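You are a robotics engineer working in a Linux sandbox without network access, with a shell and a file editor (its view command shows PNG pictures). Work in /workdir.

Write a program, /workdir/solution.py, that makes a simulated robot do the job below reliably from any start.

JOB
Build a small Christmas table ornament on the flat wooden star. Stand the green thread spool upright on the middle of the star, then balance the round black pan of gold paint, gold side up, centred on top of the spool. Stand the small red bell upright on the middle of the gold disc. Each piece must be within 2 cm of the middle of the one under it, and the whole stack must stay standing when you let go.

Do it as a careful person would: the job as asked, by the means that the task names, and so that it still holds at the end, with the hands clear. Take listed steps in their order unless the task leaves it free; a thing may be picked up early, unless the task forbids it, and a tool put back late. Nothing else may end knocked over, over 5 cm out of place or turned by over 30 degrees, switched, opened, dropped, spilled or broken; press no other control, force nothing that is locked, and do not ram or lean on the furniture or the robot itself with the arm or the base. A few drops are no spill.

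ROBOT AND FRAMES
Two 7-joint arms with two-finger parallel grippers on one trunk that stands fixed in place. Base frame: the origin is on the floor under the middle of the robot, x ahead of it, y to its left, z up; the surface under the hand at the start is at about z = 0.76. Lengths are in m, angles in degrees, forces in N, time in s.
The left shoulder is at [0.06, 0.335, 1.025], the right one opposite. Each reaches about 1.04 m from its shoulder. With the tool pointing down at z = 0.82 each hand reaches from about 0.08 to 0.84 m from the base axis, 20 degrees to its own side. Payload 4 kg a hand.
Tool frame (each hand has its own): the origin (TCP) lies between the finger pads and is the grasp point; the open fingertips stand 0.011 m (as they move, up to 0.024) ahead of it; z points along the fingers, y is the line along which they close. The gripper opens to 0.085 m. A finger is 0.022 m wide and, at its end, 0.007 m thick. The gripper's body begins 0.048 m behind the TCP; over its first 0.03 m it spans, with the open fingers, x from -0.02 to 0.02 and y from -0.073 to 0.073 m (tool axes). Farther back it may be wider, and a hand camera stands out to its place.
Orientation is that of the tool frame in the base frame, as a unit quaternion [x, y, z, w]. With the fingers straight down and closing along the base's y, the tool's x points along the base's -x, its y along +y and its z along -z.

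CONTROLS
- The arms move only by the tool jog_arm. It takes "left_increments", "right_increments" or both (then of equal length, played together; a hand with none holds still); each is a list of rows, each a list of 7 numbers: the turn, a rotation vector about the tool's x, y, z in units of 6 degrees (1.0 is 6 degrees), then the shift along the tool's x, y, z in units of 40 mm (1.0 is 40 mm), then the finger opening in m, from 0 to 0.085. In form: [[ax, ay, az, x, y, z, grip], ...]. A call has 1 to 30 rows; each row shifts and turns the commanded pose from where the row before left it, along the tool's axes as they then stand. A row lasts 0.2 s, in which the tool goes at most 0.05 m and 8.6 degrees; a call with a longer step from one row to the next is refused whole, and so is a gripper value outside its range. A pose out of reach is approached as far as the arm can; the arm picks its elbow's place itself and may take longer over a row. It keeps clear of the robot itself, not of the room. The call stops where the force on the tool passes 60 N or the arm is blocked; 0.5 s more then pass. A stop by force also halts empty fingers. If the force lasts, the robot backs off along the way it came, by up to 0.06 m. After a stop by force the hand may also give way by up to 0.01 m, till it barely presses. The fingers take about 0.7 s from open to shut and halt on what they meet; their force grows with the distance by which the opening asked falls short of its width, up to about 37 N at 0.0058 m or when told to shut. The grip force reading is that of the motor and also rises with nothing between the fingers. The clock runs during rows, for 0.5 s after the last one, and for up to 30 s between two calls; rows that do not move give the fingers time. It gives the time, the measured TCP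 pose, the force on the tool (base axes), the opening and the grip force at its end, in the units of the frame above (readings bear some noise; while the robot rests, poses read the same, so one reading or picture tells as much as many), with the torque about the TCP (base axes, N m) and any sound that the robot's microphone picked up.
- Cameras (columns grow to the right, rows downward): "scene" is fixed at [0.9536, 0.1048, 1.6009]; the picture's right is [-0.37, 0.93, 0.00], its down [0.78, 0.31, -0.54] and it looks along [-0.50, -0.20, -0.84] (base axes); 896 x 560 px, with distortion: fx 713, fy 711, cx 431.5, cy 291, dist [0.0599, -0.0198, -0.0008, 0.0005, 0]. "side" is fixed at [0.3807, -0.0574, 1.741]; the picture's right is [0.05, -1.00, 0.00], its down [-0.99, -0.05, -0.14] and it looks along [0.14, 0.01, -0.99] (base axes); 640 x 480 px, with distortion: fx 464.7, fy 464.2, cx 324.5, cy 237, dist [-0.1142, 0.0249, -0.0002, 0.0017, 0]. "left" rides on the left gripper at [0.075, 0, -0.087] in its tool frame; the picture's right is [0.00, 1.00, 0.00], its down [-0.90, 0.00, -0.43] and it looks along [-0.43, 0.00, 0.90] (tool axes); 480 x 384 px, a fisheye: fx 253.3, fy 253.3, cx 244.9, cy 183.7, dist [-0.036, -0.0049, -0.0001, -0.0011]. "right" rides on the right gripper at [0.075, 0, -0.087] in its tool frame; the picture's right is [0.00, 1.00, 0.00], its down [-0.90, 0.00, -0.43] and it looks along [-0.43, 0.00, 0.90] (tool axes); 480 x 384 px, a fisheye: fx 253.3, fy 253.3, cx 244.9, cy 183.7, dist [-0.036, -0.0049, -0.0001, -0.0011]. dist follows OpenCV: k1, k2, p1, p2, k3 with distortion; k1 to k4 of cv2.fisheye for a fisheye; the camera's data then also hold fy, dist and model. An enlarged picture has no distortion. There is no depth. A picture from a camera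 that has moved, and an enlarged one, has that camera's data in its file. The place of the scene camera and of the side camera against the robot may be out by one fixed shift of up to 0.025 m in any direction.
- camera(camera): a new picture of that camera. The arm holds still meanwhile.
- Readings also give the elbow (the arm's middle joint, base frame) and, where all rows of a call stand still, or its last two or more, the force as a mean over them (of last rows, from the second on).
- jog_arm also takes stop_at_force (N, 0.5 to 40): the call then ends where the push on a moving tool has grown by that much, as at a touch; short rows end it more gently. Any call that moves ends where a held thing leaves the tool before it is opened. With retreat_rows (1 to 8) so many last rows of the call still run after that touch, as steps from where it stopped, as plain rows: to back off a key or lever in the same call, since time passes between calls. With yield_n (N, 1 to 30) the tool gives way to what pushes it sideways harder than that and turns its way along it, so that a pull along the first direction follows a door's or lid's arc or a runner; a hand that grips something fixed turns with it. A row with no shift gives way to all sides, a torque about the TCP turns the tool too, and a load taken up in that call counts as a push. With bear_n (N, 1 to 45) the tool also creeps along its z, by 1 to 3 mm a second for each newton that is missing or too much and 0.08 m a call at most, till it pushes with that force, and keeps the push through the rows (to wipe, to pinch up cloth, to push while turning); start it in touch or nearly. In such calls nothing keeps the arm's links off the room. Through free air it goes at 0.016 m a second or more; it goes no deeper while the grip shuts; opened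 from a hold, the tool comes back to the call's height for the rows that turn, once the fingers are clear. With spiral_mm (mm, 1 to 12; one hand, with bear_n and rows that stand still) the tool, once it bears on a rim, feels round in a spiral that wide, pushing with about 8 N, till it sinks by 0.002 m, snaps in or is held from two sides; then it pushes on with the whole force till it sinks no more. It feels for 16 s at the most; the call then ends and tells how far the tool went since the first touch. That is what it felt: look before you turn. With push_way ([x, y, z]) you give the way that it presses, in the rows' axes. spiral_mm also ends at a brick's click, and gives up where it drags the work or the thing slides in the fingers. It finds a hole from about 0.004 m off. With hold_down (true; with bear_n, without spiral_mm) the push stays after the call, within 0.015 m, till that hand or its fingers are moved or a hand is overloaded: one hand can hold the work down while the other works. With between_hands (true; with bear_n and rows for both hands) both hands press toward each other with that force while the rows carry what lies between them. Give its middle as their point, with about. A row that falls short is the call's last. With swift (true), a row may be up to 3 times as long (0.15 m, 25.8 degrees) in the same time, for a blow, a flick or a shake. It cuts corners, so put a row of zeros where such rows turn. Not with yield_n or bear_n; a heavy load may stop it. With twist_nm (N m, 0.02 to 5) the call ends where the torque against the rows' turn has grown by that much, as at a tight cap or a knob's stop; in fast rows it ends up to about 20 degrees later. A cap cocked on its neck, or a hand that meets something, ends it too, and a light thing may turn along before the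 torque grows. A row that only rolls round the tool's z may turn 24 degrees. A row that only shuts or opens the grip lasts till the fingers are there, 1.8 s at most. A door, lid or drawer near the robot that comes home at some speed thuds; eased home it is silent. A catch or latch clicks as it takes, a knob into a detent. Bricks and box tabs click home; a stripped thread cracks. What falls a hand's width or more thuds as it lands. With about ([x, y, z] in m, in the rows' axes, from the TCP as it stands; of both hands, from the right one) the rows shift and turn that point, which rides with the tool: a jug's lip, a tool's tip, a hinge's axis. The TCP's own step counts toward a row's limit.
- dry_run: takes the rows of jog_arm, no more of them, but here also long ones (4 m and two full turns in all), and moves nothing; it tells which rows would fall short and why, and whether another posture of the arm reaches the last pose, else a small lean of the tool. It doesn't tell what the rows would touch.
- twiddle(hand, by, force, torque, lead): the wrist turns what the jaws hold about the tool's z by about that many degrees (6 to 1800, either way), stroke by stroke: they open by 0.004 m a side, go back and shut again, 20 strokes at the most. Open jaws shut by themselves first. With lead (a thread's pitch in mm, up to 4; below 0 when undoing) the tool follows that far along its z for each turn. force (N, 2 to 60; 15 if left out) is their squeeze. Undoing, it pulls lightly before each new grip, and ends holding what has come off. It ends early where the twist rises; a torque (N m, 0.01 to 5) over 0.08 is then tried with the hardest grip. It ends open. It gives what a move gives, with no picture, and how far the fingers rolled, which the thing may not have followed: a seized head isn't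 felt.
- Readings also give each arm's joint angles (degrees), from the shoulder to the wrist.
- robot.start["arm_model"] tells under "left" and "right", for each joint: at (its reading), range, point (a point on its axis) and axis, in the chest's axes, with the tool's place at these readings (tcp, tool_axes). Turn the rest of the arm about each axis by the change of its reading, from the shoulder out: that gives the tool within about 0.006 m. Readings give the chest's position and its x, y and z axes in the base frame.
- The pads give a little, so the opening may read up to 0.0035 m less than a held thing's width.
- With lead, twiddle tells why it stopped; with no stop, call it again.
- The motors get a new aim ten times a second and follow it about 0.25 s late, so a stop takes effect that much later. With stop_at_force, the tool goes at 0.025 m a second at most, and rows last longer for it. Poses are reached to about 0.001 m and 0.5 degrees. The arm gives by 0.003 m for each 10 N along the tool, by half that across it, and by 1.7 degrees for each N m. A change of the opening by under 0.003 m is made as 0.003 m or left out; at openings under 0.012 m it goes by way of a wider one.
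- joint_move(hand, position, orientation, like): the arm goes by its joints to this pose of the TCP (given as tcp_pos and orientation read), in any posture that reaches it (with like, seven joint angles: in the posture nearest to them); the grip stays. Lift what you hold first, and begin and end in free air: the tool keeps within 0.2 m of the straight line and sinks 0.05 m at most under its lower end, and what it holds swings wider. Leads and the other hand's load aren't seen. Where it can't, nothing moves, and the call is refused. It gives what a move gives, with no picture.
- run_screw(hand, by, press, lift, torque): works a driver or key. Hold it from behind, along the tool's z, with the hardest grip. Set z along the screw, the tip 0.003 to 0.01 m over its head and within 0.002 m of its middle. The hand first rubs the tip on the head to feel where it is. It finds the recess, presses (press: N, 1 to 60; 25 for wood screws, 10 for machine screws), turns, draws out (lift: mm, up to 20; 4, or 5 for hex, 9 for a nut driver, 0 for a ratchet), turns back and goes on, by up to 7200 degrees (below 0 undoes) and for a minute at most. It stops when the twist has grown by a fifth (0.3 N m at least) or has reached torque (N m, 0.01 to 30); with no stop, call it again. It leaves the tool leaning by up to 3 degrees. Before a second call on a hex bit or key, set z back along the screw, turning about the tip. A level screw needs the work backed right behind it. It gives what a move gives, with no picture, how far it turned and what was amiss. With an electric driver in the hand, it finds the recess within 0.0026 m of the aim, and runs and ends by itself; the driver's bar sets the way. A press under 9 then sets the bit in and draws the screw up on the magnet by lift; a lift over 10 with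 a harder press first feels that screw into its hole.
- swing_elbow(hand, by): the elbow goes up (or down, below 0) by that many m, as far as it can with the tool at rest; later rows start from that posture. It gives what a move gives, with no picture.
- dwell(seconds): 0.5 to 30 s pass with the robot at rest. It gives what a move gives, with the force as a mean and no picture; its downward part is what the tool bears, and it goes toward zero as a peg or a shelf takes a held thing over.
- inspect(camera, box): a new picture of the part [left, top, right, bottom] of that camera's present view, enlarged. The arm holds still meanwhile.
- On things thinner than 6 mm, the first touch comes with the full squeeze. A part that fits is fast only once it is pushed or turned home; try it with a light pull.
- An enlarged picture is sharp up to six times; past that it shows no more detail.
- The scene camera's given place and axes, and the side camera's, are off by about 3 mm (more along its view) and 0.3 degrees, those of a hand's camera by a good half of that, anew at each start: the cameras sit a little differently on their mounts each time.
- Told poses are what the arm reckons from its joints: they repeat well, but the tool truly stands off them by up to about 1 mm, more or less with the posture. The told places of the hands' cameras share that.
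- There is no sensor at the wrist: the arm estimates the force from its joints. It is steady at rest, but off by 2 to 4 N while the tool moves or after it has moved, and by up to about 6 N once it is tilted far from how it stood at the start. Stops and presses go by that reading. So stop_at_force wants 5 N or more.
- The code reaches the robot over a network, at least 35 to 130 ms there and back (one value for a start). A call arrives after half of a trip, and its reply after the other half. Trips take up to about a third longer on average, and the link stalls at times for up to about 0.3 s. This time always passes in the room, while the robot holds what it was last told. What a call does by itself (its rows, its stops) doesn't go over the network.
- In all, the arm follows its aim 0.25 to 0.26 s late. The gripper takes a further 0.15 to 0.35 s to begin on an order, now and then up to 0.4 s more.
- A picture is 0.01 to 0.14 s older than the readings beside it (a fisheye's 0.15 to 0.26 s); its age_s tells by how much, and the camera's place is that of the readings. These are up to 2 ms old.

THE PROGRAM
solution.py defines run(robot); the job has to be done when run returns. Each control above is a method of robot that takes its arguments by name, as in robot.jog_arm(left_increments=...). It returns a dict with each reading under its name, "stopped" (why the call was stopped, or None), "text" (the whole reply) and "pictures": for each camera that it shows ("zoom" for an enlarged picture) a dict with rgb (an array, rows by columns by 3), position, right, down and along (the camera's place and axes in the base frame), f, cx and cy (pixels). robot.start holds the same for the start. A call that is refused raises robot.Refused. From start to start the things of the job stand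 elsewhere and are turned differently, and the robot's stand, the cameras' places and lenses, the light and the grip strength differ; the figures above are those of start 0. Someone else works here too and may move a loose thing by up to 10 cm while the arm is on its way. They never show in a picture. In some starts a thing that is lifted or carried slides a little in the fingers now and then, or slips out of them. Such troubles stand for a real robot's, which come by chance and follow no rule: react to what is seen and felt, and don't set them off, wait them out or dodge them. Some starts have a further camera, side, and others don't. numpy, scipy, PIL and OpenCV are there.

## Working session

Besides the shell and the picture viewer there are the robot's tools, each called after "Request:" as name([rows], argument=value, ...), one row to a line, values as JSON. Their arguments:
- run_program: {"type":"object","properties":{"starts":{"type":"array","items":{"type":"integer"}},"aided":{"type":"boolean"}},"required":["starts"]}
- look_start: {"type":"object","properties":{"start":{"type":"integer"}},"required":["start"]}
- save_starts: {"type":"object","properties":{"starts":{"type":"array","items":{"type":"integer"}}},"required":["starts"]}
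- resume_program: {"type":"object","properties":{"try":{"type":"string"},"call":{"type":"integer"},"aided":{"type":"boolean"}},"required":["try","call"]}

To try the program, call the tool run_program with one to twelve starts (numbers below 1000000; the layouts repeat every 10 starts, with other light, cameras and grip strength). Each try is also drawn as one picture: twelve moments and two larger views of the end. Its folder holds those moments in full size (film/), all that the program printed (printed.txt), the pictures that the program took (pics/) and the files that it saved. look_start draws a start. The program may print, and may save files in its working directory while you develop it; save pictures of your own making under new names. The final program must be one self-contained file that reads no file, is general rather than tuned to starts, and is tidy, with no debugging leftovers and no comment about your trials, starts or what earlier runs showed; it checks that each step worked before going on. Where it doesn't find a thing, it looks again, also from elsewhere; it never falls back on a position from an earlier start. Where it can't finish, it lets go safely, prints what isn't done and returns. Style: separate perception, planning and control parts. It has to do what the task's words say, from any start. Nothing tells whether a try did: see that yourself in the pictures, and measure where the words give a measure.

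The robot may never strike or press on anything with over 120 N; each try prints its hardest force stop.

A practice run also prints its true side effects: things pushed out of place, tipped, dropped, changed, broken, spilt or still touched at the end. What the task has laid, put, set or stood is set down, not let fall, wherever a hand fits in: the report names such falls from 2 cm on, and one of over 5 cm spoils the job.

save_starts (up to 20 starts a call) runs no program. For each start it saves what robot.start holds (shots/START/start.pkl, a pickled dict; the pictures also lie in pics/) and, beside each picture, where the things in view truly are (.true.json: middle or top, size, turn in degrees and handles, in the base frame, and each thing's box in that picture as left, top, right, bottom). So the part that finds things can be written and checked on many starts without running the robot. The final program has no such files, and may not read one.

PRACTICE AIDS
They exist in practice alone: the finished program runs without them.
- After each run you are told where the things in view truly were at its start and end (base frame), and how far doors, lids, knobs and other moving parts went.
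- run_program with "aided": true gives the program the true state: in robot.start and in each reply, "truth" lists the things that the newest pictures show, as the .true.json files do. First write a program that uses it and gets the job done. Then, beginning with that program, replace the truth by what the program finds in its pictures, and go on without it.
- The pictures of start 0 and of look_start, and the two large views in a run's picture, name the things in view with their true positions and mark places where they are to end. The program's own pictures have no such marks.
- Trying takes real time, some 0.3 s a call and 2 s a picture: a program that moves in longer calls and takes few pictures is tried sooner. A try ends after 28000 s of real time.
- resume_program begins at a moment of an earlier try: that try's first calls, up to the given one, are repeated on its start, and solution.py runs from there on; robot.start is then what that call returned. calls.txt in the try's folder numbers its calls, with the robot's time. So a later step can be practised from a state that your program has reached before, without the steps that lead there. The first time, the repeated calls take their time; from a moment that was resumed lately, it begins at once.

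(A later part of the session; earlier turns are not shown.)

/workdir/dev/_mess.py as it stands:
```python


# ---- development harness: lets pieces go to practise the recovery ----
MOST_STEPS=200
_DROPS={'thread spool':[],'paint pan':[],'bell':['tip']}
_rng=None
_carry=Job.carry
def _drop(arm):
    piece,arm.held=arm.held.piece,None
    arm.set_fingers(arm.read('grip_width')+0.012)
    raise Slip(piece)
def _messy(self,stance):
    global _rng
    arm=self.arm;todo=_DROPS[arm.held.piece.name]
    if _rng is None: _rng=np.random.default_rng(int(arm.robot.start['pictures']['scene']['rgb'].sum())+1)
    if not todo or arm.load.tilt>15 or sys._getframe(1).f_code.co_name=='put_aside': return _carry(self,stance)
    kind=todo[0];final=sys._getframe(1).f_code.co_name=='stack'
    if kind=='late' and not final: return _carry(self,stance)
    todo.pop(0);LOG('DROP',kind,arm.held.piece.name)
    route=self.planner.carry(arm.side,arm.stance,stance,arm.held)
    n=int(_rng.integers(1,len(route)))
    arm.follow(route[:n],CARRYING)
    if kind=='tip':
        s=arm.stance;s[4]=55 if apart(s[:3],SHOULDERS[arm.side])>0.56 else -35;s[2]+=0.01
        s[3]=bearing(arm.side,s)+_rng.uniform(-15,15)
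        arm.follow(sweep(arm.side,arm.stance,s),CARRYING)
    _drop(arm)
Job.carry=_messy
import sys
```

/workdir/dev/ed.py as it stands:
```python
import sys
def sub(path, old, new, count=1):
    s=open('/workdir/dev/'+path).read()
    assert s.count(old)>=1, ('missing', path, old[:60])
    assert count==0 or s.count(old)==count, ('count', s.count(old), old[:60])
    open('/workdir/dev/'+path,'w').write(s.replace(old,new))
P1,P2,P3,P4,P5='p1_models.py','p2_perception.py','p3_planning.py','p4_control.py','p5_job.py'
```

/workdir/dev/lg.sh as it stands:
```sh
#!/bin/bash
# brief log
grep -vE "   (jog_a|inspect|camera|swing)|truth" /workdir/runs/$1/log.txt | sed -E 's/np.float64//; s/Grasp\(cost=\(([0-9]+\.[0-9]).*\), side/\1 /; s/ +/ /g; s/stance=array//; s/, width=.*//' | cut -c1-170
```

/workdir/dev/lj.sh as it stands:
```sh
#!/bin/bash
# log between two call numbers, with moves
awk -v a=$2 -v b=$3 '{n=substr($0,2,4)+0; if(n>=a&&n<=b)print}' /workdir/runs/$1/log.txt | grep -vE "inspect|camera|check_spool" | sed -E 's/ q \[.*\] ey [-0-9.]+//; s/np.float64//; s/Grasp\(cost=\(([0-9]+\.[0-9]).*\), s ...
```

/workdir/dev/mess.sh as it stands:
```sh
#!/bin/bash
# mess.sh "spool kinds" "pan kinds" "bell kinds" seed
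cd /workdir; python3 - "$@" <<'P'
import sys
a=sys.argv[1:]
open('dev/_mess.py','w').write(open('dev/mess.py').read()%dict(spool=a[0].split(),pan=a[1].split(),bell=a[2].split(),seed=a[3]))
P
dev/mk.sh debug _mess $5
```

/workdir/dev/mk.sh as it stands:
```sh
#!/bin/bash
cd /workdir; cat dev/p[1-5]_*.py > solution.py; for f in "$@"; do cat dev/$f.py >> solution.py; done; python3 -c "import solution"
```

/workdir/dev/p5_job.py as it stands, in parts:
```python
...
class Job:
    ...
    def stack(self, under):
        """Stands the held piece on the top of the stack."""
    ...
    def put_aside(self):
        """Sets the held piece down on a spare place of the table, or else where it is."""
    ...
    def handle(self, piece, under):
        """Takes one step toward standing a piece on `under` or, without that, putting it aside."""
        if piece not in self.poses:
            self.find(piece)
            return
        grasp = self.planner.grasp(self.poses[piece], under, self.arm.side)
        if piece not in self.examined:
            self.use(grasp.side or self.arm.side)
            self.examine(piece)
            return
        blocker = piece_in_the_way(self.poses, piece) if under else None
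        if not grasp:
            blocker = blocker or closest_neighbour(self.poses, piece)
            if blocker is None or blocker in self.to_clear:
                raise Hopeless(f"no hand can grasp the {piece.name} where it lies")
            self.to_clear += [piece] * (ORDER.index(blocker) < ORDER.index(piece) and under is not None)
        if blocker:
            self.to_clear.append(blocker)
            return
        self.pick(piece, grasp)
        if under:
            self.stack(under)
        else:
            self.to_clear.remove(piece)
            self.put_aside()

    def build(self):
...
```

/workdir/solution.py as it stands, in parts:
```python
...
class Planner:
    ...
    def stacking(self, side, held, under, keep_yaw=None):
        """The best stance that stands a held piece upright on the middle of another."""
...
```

```bash
cd /workdir; for r in 013_start1 013_start2 013_start5; do echo == $r; dev/lg.sh $r | sed -n '/DROP/,$p' | cut -c1-150; done
```

```text
== 013_start1
[102 133] DROP tip bell
[102 133] carry n=25 from [0.4668 0.1307] to [ 0.5141 -0.1977 0.868 16.8179 0.0564] clear=[45 45 30 30 30 30 30 30 30 42 62 74 79] (0.0s)
[106 141] PRINT Looking again: the bell slipped out of the fingers
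[114 148] recognise 2v pan c=[ 0.5529 -0.22 0.8129] tilt=1 hd=-40 bot=0.8067 q=0.90 err=[-0.1 0. -0.1] ttilt=0 (1.2s)
[114 148] recognise 2v spool c=[ 0.5511 -0.2193 0.7845] tilt=1 hd=88 bot=0.7627 q=0.85 err=[ 0.1 -0.3 -1.5] ttilt=0 (0.4s)
[114 148] check_spool_ends spool c=[ 0.5511 -0.2193 0.7845] tilt=1 hd=88 bot=0.7627 q=0.85 (0.0s)
[114 148] recognise 2v star c=[ 0.5499 -0.2194 0.761 ] tilt=1 hd=-79 bot=0.7581 q=0.92 err=[ 0.2 -0.2 -1. ] ttilt=0 (0.3s)
[118 148] recognise 1v bell c=[ 0.4847 -0.1371 0.7684] tilt=0 hd=-157 bot=0.7593 q=0.95 err=[-12.3 -10.1 -0.6] ttilt=0 (0.0s)
[118 148] grasp bell cost=3.9 right [ 0.4847 -0.1371 0.7876 54.9792 0. ] (0.4s)
[124 157] recognise 2v bell c=[ 0.4981 -0.1271 0.7666] tilt=1 hd=161 bot=0.7574 q=0.91 err=[ 1.1 -0.1 -2.4] ttilt=0 (0.1s)
[124 157] grasp bell cost=0.0 right [ 0.4981 -0.1271 0.7881 32.8847 0. ] (0.5s)
[128 162] recheck bell c=[ 0.4994 -0.127 0.769 ] tilt=0 hd=-149 bot=0.7600 q=0.93 err=[ 2.4 -0. -0. ] ttilt=0 moved=[ 1.3 0.1 -0. ] (0.1s)
[130 166] carry n=10 from [ 0.4978 -0.1273] to [ 0.5136 -0.1975 0.8674 16.8605 0.2521] clear=[30 32 52 70 79] (0.0s)
[132 168] recheck pan c=[ 0.5548 -0.2199 0.8143] tilt=0 hd=59 bot=0.8086 q=0.93 err=[1.8 0.1 1.3] ttilt=0 moved=[2. 0. 0.8] (0.1s)
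[133 168] recheck bell c=[ 0.5153 -0.197 0.8486] tilt=12 hd=98 bot=0.8376 q=0.56 err=[ 2.3 -0. -0.4] ttilt=0 moved=[1.3 0.1 0.2] (0.0s)
[133 168] carry n=6 from [ 0.5137 -0.1972] to [ 0.5524 -0.2207 0.8651 13.0662 2.2017] clear=[78 72 75] (0.0s)
[137 176] set_down [ 0.5524 -0.2207 0.8491 13.0662 2.2017] sunk=0.0014 touched=True dz=-0.0022 (0.0s)
[139 178] stack None (0.2s)
[145 183] recognise 2v bell c=[ 0.5536 -0.2215 0.8258] tilt=0 hd=127 bot=0.8167 q=0.92 err=[-0.4 -0.5 -2.2] ttilt=0 (0.1s)
[145 183] recognise 2v pan c=[ 0.5534 -0.2202 0.8133] tilt=2 hd=-33 bot=0.8069 q=0.90 err=[ 0.4 -0.2 0.3] ttilt=0 (1.1s)
[145 183] recognise 2v spool c=[ 0.5513 -0.2194 0.7846] tilt=1 hd=122 bot=0.7630 q=0.87 err=[ 0.3 -0.4 -1.4] ttilt=0 (0.5s)
[145 183] check_spool_ends spool c=[ 0.5513 -0.2194 0.7846] tilt=1 hd=122 bot=0.7630 q=0.87 (0.0s)
[145 183] recognise 2v star c=[ 0.5502 -0.2193 0.7607] tilt=1 hd=-81 bot=0.7577 q=0.94 err=[ 0.5 -0.1 -1.3] ttilt=0 (0.3s)
[145 183] PRINT The ornament stands.
== 013_start2
[ 85 98] DROP tip bell
[ 85 98] carry n=15 from [ 0.6 -0.2226] to [ 0.5167 -0.078 0.8679 29.3693 0.0913] clear=[45 45 30 30 39 59 74 79] (0.0s)
[ 88 103] PRINT Looking again: the bell slipped out of the fingers
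[ 90 105] PRINT Looking again: the right hand fell short of its aim
[ 91 106] PRINT Looking again: the right hand fell short of its aim
[ 92 107] PRINT Looking again: the right hand fell short of its aim
[ 94 112] joint r 0 [0.33, -0.335, 1.0003] w 0.0403 0.0 Fz 1.1 q [2, -2, 4, 117, 0, 64, 1] ey -0.336 
[101 118] recognise 2v pan c=[ 0.5283 -0.0347 0.8125] tilt=1 hd=56 bot=0.8063 q=0.92 err=[-0.7 -0.7 -0.5] ttilt=0 (0.1s)
[101 118] recognise 2v spool c=[ 0.5277 -0.0349 0.7848] tilt=0 hd=-159 bot=0.7632 q=0.81 err=[-1.3 -0.9 -1.2] ttilt=0 (0.5s)
[101 118] check_spool_ends spool c=[ 0.5277 -0.0349 0.7848] tilt=0 hd=-159 bot=0.7632 q=0.81 (0.0s)
[101 118] recognise 2v star c=[ 0.5279 -0.0341 0.7609] tilt=0 hd=-28 bot=0.7581 q=0.83 err=[-0.9 -1.1 -1.1] ttilt=0 (0.3s)
[105 118] recognise 1v bell c=[ 0.5615 -0.2107 0.7674] tilt=0 hd=-128 bot=0.7584 q=0.93 err=[14.5 -2.7 -1.6] ttilt=0 (0.0s)
[105 118] grasp bell cost=3.8 right [ 0.5621 -0.2116 0.7865 -53.5813 -5. ] (0.4s)
[111 125] recognise 2v bell c=[ 0.5455 -0.2082 0.7671] tilt=1 hd=-180 bot=0.7580 q=0.93 err=[-1.5 -0.2 -1.9] ttilt=0 (0.1s)
[111 125] grasp bell cost=0.8 right [ 0.5476 -0.2077 0.7881 14.6341 -10. ] (0.4s)
[115 131] recheck bell c=[ 0.5476 -0.2082 0.7689] tilt=0 hd=-152 bot=0.7599 q=0.91 err=[ 0.6 -0.2 -0.1] ttilt=0 moved=[ 2.1 0. -0.1] (0.1s)
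[117 135] carry n=13 from [ 0.5482 -0.2076] to [ 0.5189 -0.0767 0.8674 29.371 -10.1885] clear=[30 30 30 40 60 74 79] (0.0s)
[119 137] recheck pan c=[ 0.5301 -0.0351 0.8134] tilt=0 hd=-1 bot=0.8079 q=0.94 err=[ 1.1 -1.1 0.4] ttilt=0 moved=[ 1.8 -0.4 -0.1] (0.1s)
[120 137] recheck bell c=[ 0.5173 -0.0775 0.8474] tilt=3 hd=95 bot=0.8378 q=0.54 err=[ 0.3 0.5 -0.6] ttilt=0 moved=[ 1.4 0.9 -0.9] (0.1s)
[120 137] carry n=5 from [ 0.5183 -0.077 ] to [ 0.5306 -0.0348 0.8648 32.534 -8.8568] clear=[78 74 75] (0.0s)
[124 145] set_down [ 0.5306 -0.0348 0.8488 32.534 -8.8568] sunk=0.0011 touched=True dz=-0.0017 (0.0s)
[126 147] stack None (0.2s)
[133 152] recognise 2v bell c=[ 0.5293 -0.036 0.8252] tilt=0 hd=-180 bot=0.8162 q=0.92 err=[-1.7 0. -2.8] ttilt=0 (0.1s)
[133 152] recognise 2v pan c=[ 0.5276 -0.0347 0.8123] tilt=1 hd=2 bot=0.8062 q=0.92 err=[-1.4 -0.7 -0.7] ttilt=0 (0.1s)
[133 152] recognise 2v spool c=[ 0.527 -0.0347 0.7848] tilt=1 hd=-174 bot=0.7632 q=0.85 err=[-2. -0.7 -1.2] ttilt=0 (0.4s)
[133 152] check_spool_ends spool c=[ 0.527 -0.0347 0.7848] tilt=1 hd=-174 bot=0.7632 q=0.85 (0.0s)
[133 152] recognise 2v star c=[ 0.5275 -0.0338 0.7611] tilt=1 hd=-104 bot=0.7577 q=0.89 err=[-1.3 -0.8 -0.9] ttilt=0 (0.2s)
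[133 152] PRINT The ornament stands.
== 013_start5
[ 86 103] DROP tip bell
[ 86 103] carry n=17 from [0.5075 0.0068] to [ 0.6039 -0.1684 0.8678 17.0322 0.2573] clear=[45 45 30 30 30 39 59 74 79] (0.0s)
[ 89 109] PRINT Looking again: the bell slipped out of the fingers
[ 97 116] recognise 2v pan c=[ 0.6477 -0.1681 0.8146] tilt=1 hd=109 bot=0.8084 q=0.93 err=[-2.3 0.9 0.6] ttilt=1 (0.1s)
[ 97 116] recognise 2v spool c=[ 0.6484 -0.1674 0.7875] tilt=0 hd=-127 bot=0.7660 q=0.82 err=[-2.6 0.6 0.5] ttilt=1 (0.5s)
[ 97 116] check_spool_ends spool c=[ 0.6484 -0.1674 0.7875] tilt=0 hd=-127 bot=0.7660 q=0.82 (0.0s)
[ 97 116] recognise 2v star c=[ 0.6535 -0.1742 0.7641] tilt=1 hd=-95 bot=0.7611 q=0.86 err=[-1.6 0.4 1.1] ttilt=1 (0.3s)
[101 116] recognise 1v bell c=[ 0.642 -0.0088 0.7657] tilt=110 hd=-147 bot=0.7580 q=0.92 err=[20. -3.8 -2.3] ttilt=107 (0.1s)
[101 116] grasp bell cost=58.6 left [ 0.6408 -0.0095 0.785 -146.5063 -40. ] (0.4s)
[108 126] recognise 2v bell c=[ 0.6233 -0.0037 0.7677] tilt=109 hd=-141 bot=0.7600 q=0.87 err=[ 1.3 1.3 -0.3] ttilt=107 (0.3s)
[108 126] grasp bell cost=55.8 left [ 0.6222 -0.0046 0.787 -141.4429 -40. ] (0.4s)
[113 136] recheck bell c=[ 0.6258 -0.0026 0.768 ] tilt=109 hd=-145 bot=0.7603 q=0.82 err=[ 3.8 2.4 -0. ] ttilt=107 moved=[2.5 1.1 0.3] (0.1s)
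[115 140] PRINT Looking again: the paint pan has been moved
[116 140] carry n=49 from [ 0.6219 -0.0052] to [ 0.5434 0.0014 0.8125 -34.6057 60. ] clear=[113 113 113 112 112 111 111 110 110 109 109 109 108 108 10
[123 155] set_down [ 0.5434 0.0014 0.7825 -34.6057 60. ] sunk=0.0000 touched=True dz=-0.0007 (0.0s)
[125 158] put_aside None (0.2s)
[131 164] recognise 2v pan c=[ 0.6511 -0.1674 0.8152] tilt=2 hd=150 bot=0.8087 q=0.92 err=[1.1 1.6 1.2] ttilt=1 (0.1s)
[131 164] recognise 2v spool c=[ 0.6521 -0.1667 0.7877] tilt=0 hd=-7 bot=0.7661 q=0.85 err=[1.1 1.3 0.7] ttilt=1 (0.5s)
[131 164] check_spool_ends spool c=[ 0.6521 -0.1667 0.7877] tilt=0 hd=-7 bot=0.7661 q=0.85 (0.0s)
[131 164] recognise 2v star c=[ 0.6567 -0.1736 0.7648] tilt=1 hd=-11 bot=0.7616 q=0.88 err=[1.6 1.1 1.8] ttilt=1 (0.3s)
[131 164] grasp bell cost=4.7 right [ 0.5588 -0.0106 0.7881 33.0388 5. ] (0.4s)
[139 176] recognise 2v bell c=[0.5553 0.0013 0.7704] tilt=1 hd=-79 bot=0.7612 q=0.85 err=[-2.7 1.3 1.4] ttilt=0 (0.4s)
[139 176] grasp bell cost=0.0 right [ 0.5553 0.0013 0.7881 34.1737 0. ] (0.5s)
[143 182] recheck bell c=[ 0.5554 -0.0001 0.769 ] tilt=0 hd=-129 bot=0.7600 q=0.90 err=[-2.6 -0.1 -0. ] ttilt=0 moved=[ 0.1 -1.4 -0. ] (0.0s)
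[145 186] carry n=14 from [0.5551 0.0002] to [ 0.6114 -0.1451 0.8669 18.9998 0.2193] clear=[60 50 30 30 50 70 79] (0.0s)
[147 189] recheck pan c=[ 0.6475 -0.1673 0.8145] tilt=1 hd=59 bot=0.8087 q=0.90 err=[-2.5 1.7 0.5] ttilt=1 moved=[-3.6 0.1 1. ] (0.1s)
[148 189] recheck bell c=[ 0.6122 -0.1442 0.8495] tilt=2 hd=65 bot=0.8402 q=0.55 err=[-1.8 0.8 0.5] ttilt=0 moved=[-0.1 0. 0.9] (0.1s)
[148 189] carry n=5 from [ 0.6115 -0.1445] to [ 0.6462 -0.168 0.8622 15.9045 1.3973] clear=[80 74 75] (0.0s)
[152 195] set_down [ 0.6462 -0.168 0.8462 15.9045 1.3973] sunk=-0.0009 touched=True dz=0.0006 (0.0s)
[154 198] stack None (0.2s)
[161 202] recognise 2v bell c=[ 0.6462 -0.1659 0.8287] tilt=1 hd=170 bot=0.8196 q=0.87 err=[-2.8 1.1 0.7] ttilt=1 (0.4s)
[161 202] recognise 2v pan c=[ 0.6478 -0.1677 0.8156] tilt=1 hd=13 bot=0.8097 q=0.93 err=[-2.2 1.3 1.6] ttilt=1 (0.1s)
[161 202] recognise 2v spool c=[ 0.6482 -0.1669 0.7886] tilt=0 hd=156 bot=0.7670 q=0.86 err=[-2.8 1.1 1.6] ttilt=1 (0.5s)
[161 202] check_spool_ends spool c=[ 0.6482 -0.1669 0.7886] tilt=0 hd=156 bot=0.7670 q=0.86 (0.0s)
[161 202] recognise 2v star c=[ 0.6527 -0.1734 0.7649] tilt=1 hd=22 bot=0.7612 q=0.93 err=[-2.3 1.2 1.9] ttilt=1 (0.3s)
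[161 202] PRINT The ornament stands.
```

```bash
cd /workdir; grep -E "truth (spool|star|pan)|set_down|stack None" runs/013_start5/log.txt | cut -c1-120; echo; dev/lj.sh 013_start2 85 95
```

```text
[  0     0]       truth spool [0.645, 0.008, 0.781] 0
[  0     0]       truth star [0.661, -0.175, 0.763] 0
[  0     0]       truth pan [0.54, -0.338, 0.765] 0
[ 26    37]       truth spool [0.644, 0.009, 0.782] 1
[ 27    40]       truth spool [0.634, -0.131, 0.811] 1
[ 28    40]       truth spool [0.63, -0.15, 0.811] 1
[ 35    43]       truth spool [0.658, -0.177, 0.803] 1
[ 36    44]       truth spool [0.657, -0.176, 0.802] 1
[ 37    45]       truth spool [0.658, -0.177, 0.792] 1
[ 38    49]       truth spool [0.658, -0.177, 0.787] 1
[ 38    49] set_down [ 0.6546 -0.1766  0.8115 14.9171 -0.665 ] sunk=0.0003 touched=True dz=-0.0005 (0.0s)
[ 39    50]       truth spool [0.657, -0.175, 0.787] 0
[ 40    52]       truth spool [0.653, -0.17, 0.787] 0
[ 40    52] stack None (1.0s)
[ 59    75]       truth pan [0.613, -0.191, 0.834] 0
[ 62    77]       truth pan [0.652, -0.169, 0.829] 1
[ 64    78]       truth pan [0.652, -0.169, 0.82] 1
[ 65    82]       truth pan [0.652, -0.169, 0.814] 1
[ 65    82] set_down [ 0.651  -0.1685  0.8295 15.7306 -3.0525] sunk=-0.0012 touched=True dz=0.0004 (0.0s)
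[ 67    84] stack None (0.3s)
[123   155] set_down [  0.5434   0.0014   0.7825 -34.6057  60.    ] sunk=0.0000 touched=True dz=-0.0007 (0.0s)
[152   195] set_down [ 0.6462 -0.168   0.8462 15.9045  1.3973] sunk=-0.0009 touched=True dz=0.0006 (0.0s)
[154   198] stack None (0.2s)

[ 85 98] jog_a r 2 [0.6, -0.2226, 0.7889] w 0.0157 8.6 Fz 1.8 
[ 85 98] DROP tip bell
[ 85 98] carry n=15 from [ 0.6 -0.2226] to [ 0.5167 -0.078 0.8679 29.3693 0.0913] clear=[45 45 30 30 39 59 74 79] (0.0s)
[ 86 100] jog_a r 4 [0.584, -0.187, 0.8286] w 0.0157 8.2 Fz 1.5 
[ 86 100] truth bell [0.585, -0.187, 0.809] 0
[ 87 102] jog_a r 7 [0.584, -0.1874, 0.8391] w 0.0157 8.4 Fz -0.9 
[ 87 102] truth bell [0.575, -0.193, 0.823] 35
[ 88 103] jog_a r 2 [0.5837, -0.1872, 0.8389] w 0.0275 0.0 Fz -0.9 
[ 88 103] truth bell [0.547, -0.208, 0.769] 0
[ 88 103] PRINT Looking again: the bell slipped out of the fingers
[ 89 104] jog_a r 2 [0.5837, -0.1872, 0.8389] w 0.0408 0.1 Fz -0.8 
[ 90 105] jog_a r 3 [0.584, -0.1878, 0.8584] w 0.0403 0.1 Fz -0.7 SHORT
[ 90 105] PRINT Looking again: the right hand fell short of its aim
[ 91 106] jog_a r 2 [0.5827, -0.188, 0.87] w 0.0403 0.1 Fz 0.6 SHORT
[ 91 106] PRINT Looking again: the right hand fell short of its aim
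[ 92 107] jog_a r 2 [0.5812, -0.1878, 0.8803] w 0.0403 0.0 Fz -1.3 SHORT
[ 92 107] PRINT Looking again: the right hand fell short of its aim
[ 93 108] jog_a r 4 [0.5821, -0.1888, 0.8899] w 0.0403 0.0 Fz -0.1 SHORT
[ 94 112] joint r 0 [0.33, -0.335, 1.0003] w 0.0403 0.0 Fz 1.1 
[ 95 115] jog_a r 10 [0.6245, -0.06, 0.8919] w 0.0848 0.0 Fz 0.2 
```

View /workdir/runs/013_start5/film.png

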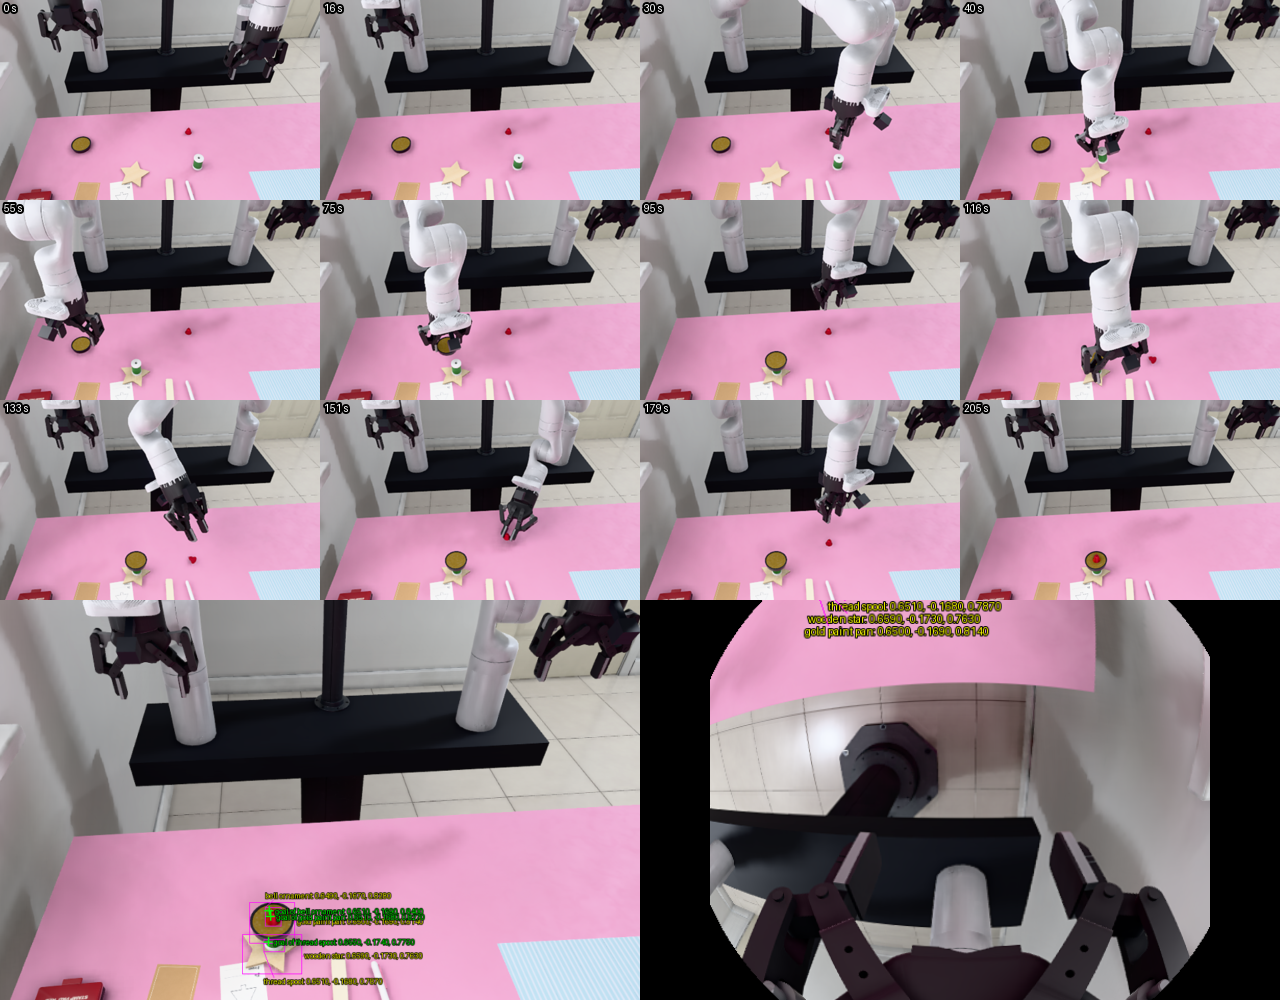

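```bash
cd /workdir/dev; python3 - <<'E'
from ed import *
sub(P5,"""        if under:
            self.stack(under)
        else:
            self.to_clear.remove(piece)
            self.put_aside()
""","""        if under is None:
            self.to_clear.pop()
        if under and self.planner.stacking(self.arm.side, self.arm.held, under):
            self.stack(under)
        else:
            self.put_aside()
""")
E
cd ..; dev/mess.sh "tip" "" "late" 2
```

```text
(no output)
```

Request:
run_program(starts=[3,6,8], aided=true)

```text
start 3: the program ran to its end; ended at 298 s after 237 calls; force stops 0; side effects: none; picture: runs/014_start3/film.png
truly, at the start (base frame, m): thread spool middle [0.793, 0.067, 0.781], turned 163.0 degrees; wooden star middle [0.705, -0.148, 0.763], turned -85.0 degrees; gold paint pan middle [0.638, -0.3, 0.765], turned -128.0 degrees; bell ornament middle [0.424, 0.024, 0.769], turned -38.0 degrees; gift tag middle [0.715, -0.305, 0.76], its own corners [[0.674, -0.27, 0.76], [0.667, -0.329, 0.76], [0.756, -0.34, 0.76], [0.763, -0.281, 0.76]], 100% lying open; gift tag middle [0.72, -0.21, 0.76], its own corners [[0.673, -0.184, 0.76], [0.678, -0.244, 0.76], [0.767, -0.236, 0.76], [0.762, -0.176, 0.76]], 100% lying open; ink pad lid middle [0.724, -0.43, 0.777], turned to -0.0 degrees (shut 0.0, open 150.0); ink pad middle [0.725, -0.43, 0.767], turned -90.0 degrees; paper burnisher middle [0.752, -0.085, 0.763], turned -4.0 degrees; star stamp middle [0.84, -0.33, 0.79], turned -98.0 degrees; striped card middle [0.825, 0.255, 0.76], its own corners [[0.675, 0.364, 0.76], [0.673, 0.15, 0.76], [0.97, 0.146, 0.76], [0.972, 0.361, 0.76]], 100% lying open; creasing pen middle [0.76, -0.024, 0.765], turned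 6.0 degrees; bonbon charm middle [0.754, 0.44, 0.763], turned -117.0 degrees
truly, at the end (base frame, m): thread spool middle [0.696, -0.147, 0.786], turned 139.0 degrees; wooden star middle [0.705, -0.148, 0.762], turned -84.0 degrees; gold paint pan middle [0.697, -0.147, 0.813], turned -63.0 degrees; bell ornament middle [0.698, -0.146, 0.828], turned -20.0 degrees
truly, parts that move: ink pad lid turns from 0 (shut) to 150 (open) degrees: -0 at the start, -0 to -0 on the way, -0 at the end
Looking again: the thread spool slipped out of the fingers
Looking again: the paint pan is no longer where it was
Looking again: the paint pan is no longer where it was
Looking again: the bell slipped out of the fingers
The ornament stands.

start 6: the program ran to its end; ended at 219 s after 169 calls; force stops 0; side effects: none; picture: runs/014_start6/film.png
truly, at the start (base frame, m): thread spool middle [0.736, -0.152, 0.781], turned -4.0 degrees; wooden star middle [0.658, 0.239, 0.763], turned -90.0 degrees; gold paint pan middle [0.505, -0.037, 0.765], turned 30.0 degrees; bell ornament middle [0.527, -0.194, 0.769], turned 135.0 degrees; gift tag middle [0.72, -0.21, 0.76], its own corners [[0.673, -0.184, 0.76], [0.678, -0.244, 0.76], [0.767, -0.236, 0.76], [0.762, -0.176, 0.76]], 100% lying open; gift tag middle [0.715, -0.305, 0.76], its own corners [[0.674, -0.27, 0.76], [0.667, -0.329, 0.76], [0.756, -0.34, 0.76], [0.763, -0.281, 0.76]], 100% lying open; ink pad lid middle [0.724, -0.43, 0.777], turned to -0.0 degrees (shut 0.0, open 150.0); paper burnisher middle [0.752, -0.085, 0.763], turned -4.0 degrees; ink pad middle [0.725, -0.43, 0.767], turned -90.0 degrees; striped card middle [0.825, 0.254, 0.76], its own corners [[0.675,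 0.364, 0.76], [0.673, 0.15, 0.76], [0.97, 0.146, 0.76], [0.972, 0.361, 0.76]], 100% lying open; creasing pen middle [0.76, -0.024, 0.765], turned 6.0 degrees; bonbon charm middle [0.754, 0.44, 0.763], turned -117.0 degrees; star stamp middle [0.84, -0.33, 0.79], turned -98.0 degrees
truly, at the end (base frame, m): thread spool middle [0.644, 0.238, 0.786], turned -158.0 degrees; wooden star middle [0.658, 0.239, 0.762], turned -90.0 degrees; gold paint pan middle [0.645, 0.235, 0.813], turned 53.0 degrees; bell ornament middle [0.641, 0.237, 0.828], turned 178.0 degrees
truly, parts that move: ink pad lid turns from 0 (shut) to 150 (open) degrees: -0 at the start, -0 to -0 on the way, -0 at the end
Looking again: the thread spool slipped out of the fingers
Looking again: the bell slipped out of the fingers
Looking again: the bell slipped out of the fingers
The ornament stands.

start 8: the program ran to its end; ended at 359 s after 269 calls; force stops 0; side effects: none; picture: runs/014_start8/film.png
truly, at the start (base frame, m): thread spool middle [0.719, -0.18, 0.781], turned -63.0 degrees; wooden star middle [0.597, -0.217, 0.763], turned 157.0 degrees; gold paint pan middle [0.408, 0.019, 0.765], turned 0.0 degrees; bell ornament middle [0.679, -0.032, 0.769], turned 152.0 degrees; gift tag middle [0.67, -0.26, 0.76], its own corners [[0.623, -0.234, 0.76], [0.628, -0.294, 0.76], [0.717, -0.286, 0.76], [0.712, -0.226, 0.76]], 100% lying open; gift tag middle [0.665, -0.355, 0.76], its own corners [[0.624, -0.32, 0.76], [0.617, -0.379, 0.76], [0.706, -0.39, 0.76], [0.713, -0.331, 0.76]], 100% lying open; creasing pen middle [0.71, -0.074, 0.765], turned 6.0 degrees; striped card middle [0.775, 0.204, 0.76], its own corners [[0.625, 0.314, 0.76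], [0.623, 0.1, 0.76], [0.92, 0.096, 0.76], [0.922, 0.311, 0.76]], 100% lying open; paper burnisher middle [0.702, -0.135, 0.763], turned -4.0 degrees; ruler middle [0.814, 0.195, 0.761], turned -91.0 degrees; ink pad lid middle [0.674, -0.48, 0.777], turned to -0.0 degrees (shut 0.0, open 150.0); ink pad middle [0.675, -0.48, 0.767], turned -90.0 degrees; bonbon charm middle [0.704, 0.39, 0.763], turned -117.0 degrees; star stamp middle [0.79, -0.38, 0.79], turned -98.0 degrees; graphite pencil middle [0.857, 0.237, 0.764], turned 106.0 degrees; glue stick cap middle [0.85, -0.17, 0.831], turned -90.0 degrees
truly, at the end (base frame, m): thread spool middle [0.599, -0.213, 0.786], turned 161.0 degrees; wooden star middle [0.598, -0.217, 0.762], turned 157.0 degrees; gold paint pan middle [0.599, -0.211, 0.813], turned 20.0 degrees; bell ornament middle [0.605, -0.211, 0.828], turned 130.0 degrees; gift tag middle [0.665, -0.355, 0.76], its own corners [[0.624, -0.32, 0.76], [0.617, -0.379, 0.76], [0.706, -0.39, 0.76], [0.713, -0.331, 0.76]], 100% lying open; gift tag middle [0.67, -0.26, 0.76], its own corners [[0.623, -0.234, 0.76], [0.628, -0.294, 0.76], [0.717, -0.286, 0.76], [0.712, -0.226, 0.76]], 100% lying open; ink pad lid middle [0.674, -0.48, 0.777], turned to -0.0 degrees (shut 0.0, open 150.0); ink pad middle [0.675, -0.48, 0.767], turned -90.0 degrees; bonbon charm middle [0.704, 0.39, 0.763], turned -117.0 degrees
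truly, parts that move: ink pad lid turns from 0 (shut) to 150 (open) degrees: -0 at the start, -0 to -0 on the way, -0 at the end
Looking again: the thread spool slipped out of the fingers
Looking again: the thread spool is no longer where it was
Looking again: the thread spool is no longer where it was
Looking again: the thread spool slipped out of the fingers
Looking again: the thread spool slipped out of the fingers
Looking again: the thread spool is no longer where it was
Looking again: the wooden star does not show where it stood
Looking again: the bell slipped out of the fingers
The ornament stands.
```

```bash
cd /workdir; grep -E "truth (spool|star)|set_down|stack None|PRINT|DROP" runs/014_start6/log.txt | cut -c1-110 | head -50; echo; dev/lg.sh 014_start8 | grep -v carry | head -75 | cut -c1-140
```

```text
[  0     0]       truth spool [0.736, -0.152, 0.781] 0
[  0     0]       truth star [0.658, 0.239, 0.763] 0
[ 25    35] DROP tip thread spool
[ 26    38]       truth spool [0.717, -0.023, 0.842] 0
[ 27    41]       truth spool [0.729, -0.022, 0.856] 30
[ 28    42]       truth spool [0.816, 0.039, 0.774] 90
[ 28    42] PRINT Looking again: the thread spool slipped out of the fingers
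[ 50    73]       truth spool [0.741, 0.106, 0.808] 48
[ 51    76]       truth spool [0.639, 0.201, 0.81] 8
[ 52    77]       truth spool [0.611, 0.232, 0.811] 6
[ 59    80]       truth spool [0.654, 0.237, 0.803] 1
[ 61    82]       truth spool [0.654, 0.237, 0.793] 1
[ 62    85]       truth spool [0.654, 0.237, 0.787] 1
[ 62    85] set_down [  0.656    0.2263   0.8161 -79.2416 -35.424 ] sunk=-0.0001 touched=True dz=-0.0005 (0.0s
[ 63    87]       truth spool [0.652, 0.237, 0.787] 0
[ 64    88]       truth spool [0.647, 0.238, 0.787] 0
[ 64    88] stack None (1.0s)
[ 65    92]       truth spool [0.644, 0.238, 0.786] 0
[ 91   126] set_down [ 0.6442  0.2361  0.8306 -9.6133 -2.5536] sunk=-0.0010 touched=True dz=0.0000 (0.0s)
[ 93   128] stack None (0.2s)
[114   156] PRINT Looking again: the bell slipped out of the fingers
[144   193] DROP late bell
[146   196] PRINT Looking again: the bell slipped out of the fingers
[168   214] PRINT The ornament stands.

[ 11 16] recognise 1v bell c=[ 0.6903 -0.0256 0.7671] tilt=0 hd=-164 bot=0.7580 q=0.89 err=[11.3 6.4 -1.9] ttilt=0 (0.1s)
[ 12 16] recognise 1v pan c=[0.4216 0.0259 0.7683] tilt=1 hd=1 bot=0.7622 q=0.93 err=[13.6 6.9 3.3] ttilt=0 (0.0s)
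[ 13 16] recognise 1v spool c=[ 0.7298 -0.1739 0.7812] tilt=0 hd=87 bot=0.7596 q=0.86 err=[10.8 6.1 0.2] ttilt=0 (0.3s)
[ 14 16] recognise 1v star c=[ 0.6099 -0.2067 0.7629] tilt=1 hd=-108 bot=0.7595 q=0.96 err=[11.3 6.4 -0.1] ttilt=0 (0.2s)
[ 14 16] grasp thread spool cost=1.1 right [ 0.7279 -0.1741 0.8053 6.0277 20. ] (0.5s)
[ 20 26] recognise 2v spool c=[ 0.7197 -0.1793 0.7842] tilt=1 hd=129 bot=0.7625 q=0.84 err=[0.7 0.7 3.2] ttilt=0 (0.6s)
[ 20 26] check_spool_ends spool c=[ 0.7197 -0.1793 0.7842] tilt=1 hd=129 bot=0.7625 q=0.84 (0.0s)
[ 20 26] grasp thread spool cost=1.1 right [ 0.7188 -0.1791 0.8058 -16.7227 10. ] (0.4s)
[ 24 34] recheck spool c=[ 0.7202 -0.1802 0.7816] tilt=0 hd=-162 bot=0.7601 q=0.90 err=[ 1.2 -0.2 0.6] ttilt=0 moved=[ 0.6 -0.9 0.1] (0.0s)
[ 26 38] DROP tip thread spool
[ 30 45] PRINT Looking again: the thread spool slipped out of the fingers
[ 36 48] recognise 1v spool c=[ 0.4923 -0.16 0.7641] tilt=93 hd=55 bot=0.7492 q=0.86 err=[ 6.3 5. -9.9] ttilt=90 (0.3s)
[ 36 48] grasp thread spool cost=8.4 right [ 0.5075 -0.1383 0.7757 54.9114 -40. ] (0.5s)
[ 42 55] recognise 2v spool c=[ 0.4853 -0.1632 0.7725] tilt=91 hd=55 bot=0.7582 q=0.75 err=[-0.7 1.8 -1.5] ttilt=90 (0.5s)
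[ 45 58] check_spool_ends spool c=[ 0.4853 -0.1632 0.7725] tilt=91 hd=55 bot=0.7582 q=0.75 (0.2s)
[ 45 58] grasp thread spool cost=9.2 left [ 0.5014 -0.1405 0.785 54.6048 -50. ] (0.6s)
[ 51 69] recheck spool c=[ 0.4904 -0.1611 0.7742] tilt=91 hd=61 bot=0.7600 q=0.08 err=[4.4 3.9 0.2] ttilt=90 moved=[ 5.1 2.1 -0. ] (0.1s)
[ 51 69] PRINT Looking again: the thread spool is no longer where it was
[ 56 71] recognise 1v spool c=[ 0.492 -0.1534 0.7649] tilt=93 hd=53 bot=0.7498 q=0.55 err=[ 6. 11.6 -9.1] ttilt=90 (1.0s)
[ 57 71] recognise 1v spool c=[ 0.4918 -0.1532 0.7656] tilt=93 hd=54 bot=0.7506 q=0.55 err=[ 5.8 11.8 -8.4] ttilt=90 (1.0s)
[ 58 71] recognise 1v spool c=[ 0.9286 -0.1795 0.7751] tilt=96 hd=-84 bot=0.7590 q=0.10 err=[442.6 -14.5 1.1] ttilt=90 (0.7s)
[ 58 71] grasp thread spool cost=8.2 left [ 0.5054 -0.1353 0.7771 53.4552 -20. ] (0.4s)
[ 66 86] recognise 2v spool c=[ 0.4865 -0.1639 0.7735] tilt=90 hd=54 bot=0.7594 q=0.65 err=[ 0.5 1.1 -0.5] ttilt=90 (1.4s)
[ 66 86] check_spool_ends spool c=[ 0.4865 -0.1639 0.7735] tilt=90 hd=54 bot=0.7594 q=0.65 (0.0s)
[ 66 86] grasp thread spool cost=6.6 right [ 0.501 -0.1439 0.7873 54.0064 -30. ] (0.4s)
[ 71 97] recheck spool c=[ 0.4873 -0.1608 0.7739] tilt=90 hd=54 bot=0.7599 q=0.25 err=[ 1.3 4.2 -0.1] ttilt=90 moved=[ 0.8 3.1 -0.2] (0.0s)
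[ 71 97] PRINT Looking again: the thread spool is no longer where it was
[ 76 98] recognise 1v spool c=[ 0.4905 -0.1608 0.7604] tilt=92 hd=55 bot=0.7456 q=0.82 err=[ 4.5 4.2 -13.6] ttilt=90 (0.3s)
[ 76 98] grasp thread spool cost=7.7 left [ 0.5041 -0.1415 0.773 54.8027 -25. ] (0.3s)
[ 83 109] recognise 2v spool c=[ 0.4862 -0.1641 0.7728] tilt=89 hd=-126 bot=0.7586 q=0.73 err=[ 0.2 0.9 -1.2] ttilt=90 (1.5s)
[ 83 109] check_spool_ends spool c=[ 0.4862 -0.1641 0.7728] tilt=91 hd=54 bot=0.7586 q=0.73 (0.0s)
[ 83 109] grasp thread spool cost=6.3 left [ 0.4994 -0.1458 0.7873 54.1103 -20. ] (0.5s)
[ 88 120] recheck spool c=[ 0.4868 -0.1629 0.7736] tilt=90 hd=54 bot=0.7594 q=0.62 err=[ 0.8 2.1 -0.4] ttilt=90 moved=[ 0.7 1.1 -0.6] (0.1s)
[ 91 126] PRINT Looking again: the thread spool slipped out of the fingers
[ 97 129] recognise 1v spool c=[ 0.5553 -0.1041 0.7678] tilt=93 hd=21 bot=0.7528 q=0.57 err=[ 9.3 5.9 -6.2] ttilt=90 (0.8s)
[ 98 129] recognise 1v spool c=[ 0.5545 -0.1045 0.7661] tilt=93 hd=22 bot=0.7511 q=0.56 err=[ 8.5 5.5 -7.9] ttilt=90 (1.0s)
[ 98 129] grasp thread spool cost=10.9 right [ 0.5763 -0.0959 0.7801 21.4709 -20. ] (0.4s)
[105 143] recognise 2v spool c=[ 0.5463 -0.1087 0.7723] tilt=91 hd=22 bot=0.7579 q=0.78 err=[ 0.3 1.3 -1.7] ttilt=90 (0.6s)
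[105 143] check_spool_ends spool c=[ 0.5463 -0.1087 0.7723] tilt=91 hd=22 bot=0.7579 q=0.78 (0.0s)
[105 143] grasp thread spool cost=8.8 right [ 0.5672 -0.1004 0.7873 21.6415 -20. ] (0.5s)
[109 150] recheck spool c=[ 0.5478 -0.1085 0.7738] tilt=91 hd=21 bot=0.7595 q=0.73 err=[ 1.8 1.5 -0.2] ttilt=90 moved=[ 1.5 0.2 -0.6] (0.1s)
[113 159] PRINT Looking again: the thread spool slipped out of the fingers
[119 162] recognise 1v spool c=[ 0.4474 -0.1183 0.7622] tilt=89 hd=102 bot=0.7480 q=0.86 err=[ 5.4 4.7 -11.8] ttilt=90 (0.2s)
[119 162] grasp thread spool cost=9.2 right [ 0.4425 -0.0941 0.7753 101.6147 -30. ] (0.3s)
[125 169] recognise 2v spool c=[ 0.4413 -0.1221 0.7717] tilt=90 hd=102 bot=0.7576 q=0.81 err=[-0.7 0.9 -2.3] ttilt=90 (0.5s)
[125 169] check_spool_ends spool c=[ 0.4413 -0.1221 0.7717] tilt=90 hd=102 bot=0.7576 q=0.81 (0.0s)
[125 169] grasp thread spool cost=9.0 right [ 0.4362 -0.098 0.7873 102.1291 -30. ] (0.4s)
[129 176] recheck spool c=[ 0.4401 -0.1184 0.774 ] tilt=90 hd=101 bot=0.7599 q=0.06 err=[-1.9 4.6 -0. ] ttilt=90 moved=[-1.2 3.7 -0.1] (0.0s
[129 176] PRINT Looking again: the thread spool is no longer where it was
[134 178] recognise 1v spool c=[ 0.4476 -0.1183 0.7625] tilt=90 hd=102 bot=0.7484 q=0.86 err=[ 5.6 4.7 -11.5] ttilt=90 (0.2s)
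[134 178] grasp thread spool cost=11.7 right [ 0.4432 -0.0972 0.7753 101.6341 -15. ] (0.3s)
[140 185] recognise 2v spool c=[ 0.4415 -0.1223 0.772 ] tilt=90 hd=102 bot=0.7578 q=0.81 err=[-0.5 0.7 -2. ] ttilt=90 (0.5s)
[140 185] check_spool_ends spool c=[ 0.4415 -0.1223 0.772 ] tilt=90 hd=102 bot=0.7578 q=0.81 (0.0s)
[140 185] grasp thread spool cost=12.8 right [ 0.437 -0.1013 0.787 102.1663 -15. ] (0.4s)
[145 194] recheck spool c=[ 0.4409 -0.1206 0.774 ] tilt=90 hd=102 bot=0.7599 q=0.43 err=[-1.1 2.4 -0. ] ttilt=90 moved=[-0.7 1.7 -0.1] (0.1s
[152 211] recheck star c=[ 0.6003 -0.2139 0.7629] tilt=1 hd=-108 bot=0.7594 q=0.41 err=[ 0.7 -0.9 -0.1] ttilt=0 moved=[-9.6 -7.2 -0. ] (0.1s
[156 211] recognise 1v star c=[ 0.6005 -0.2146 0.7604] tilt=0 hd=-136 bot=0.7576 q=0.42 err=[ 0.8 -1.6 -2.6] ttilt=0 (0.5s)
[157 211] recognise 1v star c=[ 0.6837 -0.3657 0.758 ] tilt=1 hd=-29 bot=0.7546 q=0.23 err=[ 84. -152.6 -5. ] ttilt=0 (0.4s)
[158 211] recognise 1v star c=[ 0.6094 -0.2078 0.7601] tilt=1 hd=-130 bot=0.7570 q=0.47 err=[ 9.7 5.3 -2.9] ttilt=0 (0.5s)
[159 211] recognise 1v star c=[ 0.6039 -0.2006 0.7615] tilt=1 hd=-40 bot=0.7585 q=0.46 err=[ 4.2 12.4 -1.5] ttilt=0 (0.5s)
[160 211] recognise 1v star c=[ 0.6631 -0.3404 0.7654] tilt=1 hd=87 bot=0.7621 q=0.20 err=[ 63.4 -127.4 2.4] ttilt=0 (0.5s)
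[161 211] recognise 1v star c=[ 0.644 -0.338 0.7638] tilt=0 hd=88 bot=0.7611 q=0.18 err=[ 44.3 -125. 0.8] ttilt=0 (0.6s)
[162 211] recognise 1v star c=[ 0.645 -0.3319 0.764 ] tilt=0 hd=32 bot=0.7613 q=0.21 err=[ 45.3 -118.8 1. ] ttilt=0 (0.7s)
[163 211] recognise 1v star c=[ 0.7948 -0.3829 0.7628] tilt=0 hd=-26 bot=0.7602 q=0.06 err=[ 195.1 -169.8 -0.2] ttilt=0 (0.4s)
[163 211] PRINT Looking again: the wooden star does not show where it stood
[171 236] set_down [ 0.7609 -0.3103 0.8079 2.0166 65. ] sunk=0.0000 touched=True dz=0.0002 (0.0s)
[173 239] put_aside None (0.2s)
[173 239] grasp thread spool cost=6.9 right [ 0.7702 -0.3099 0.8059 47.0473 5. ] (0.2s)
[179 244] recognise 2v spool c=[ 0.776 -0.3092 0.7823] tilt=0 hd=44 bot=0.7608 q=0.78 err=[1. 0.8 1.3] ttilt=0 (0.5s)
[179 244] check_spool_ends spool c=[ 0.776 -0.3092 0.7823] tilt=0 hd=44 bot=0.7608 q=0.78 (0.0s)
[179 244] grasp thread spool cost=1.7 right [ 0.7751 -0.3096 0.8058 24.5666 10. ] (0.4s)
[183 251] recheck spool c=[ 0.7759 -0.3088 0.7818] tilt=0 hd=-136 bot=0.7602 q=0.87 err=[0.9 1.2 0.8] ttilt=0 moved=[-0.1 0.4 0.3] (0.1s)
[187 257] recheck star c=[ 0.5995 -0.2109 0.7633] tilt=1 hd=-106 bot=0.7599 q=0.96 err=[-0.2 2.2 0.3] ttilt=0 moved=[-10.4 -4.2 0.4] (0.1s)
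[188 257] recheck spool c=[ 0.6093 -0.2664 0.8098] tilt=1 hd=-88 bot=0.7881 q=0.73 err=[0.3 1.6 0.8] ttilt=0 moved=[-0.2 0.5 -2.6] (0.1s)
[192 265] set_down [ 0.5991 -0.2113 0.8139 62.965 9.4063] sunk=0.0025 touched=True dz=0.0009 (0.0s)
```

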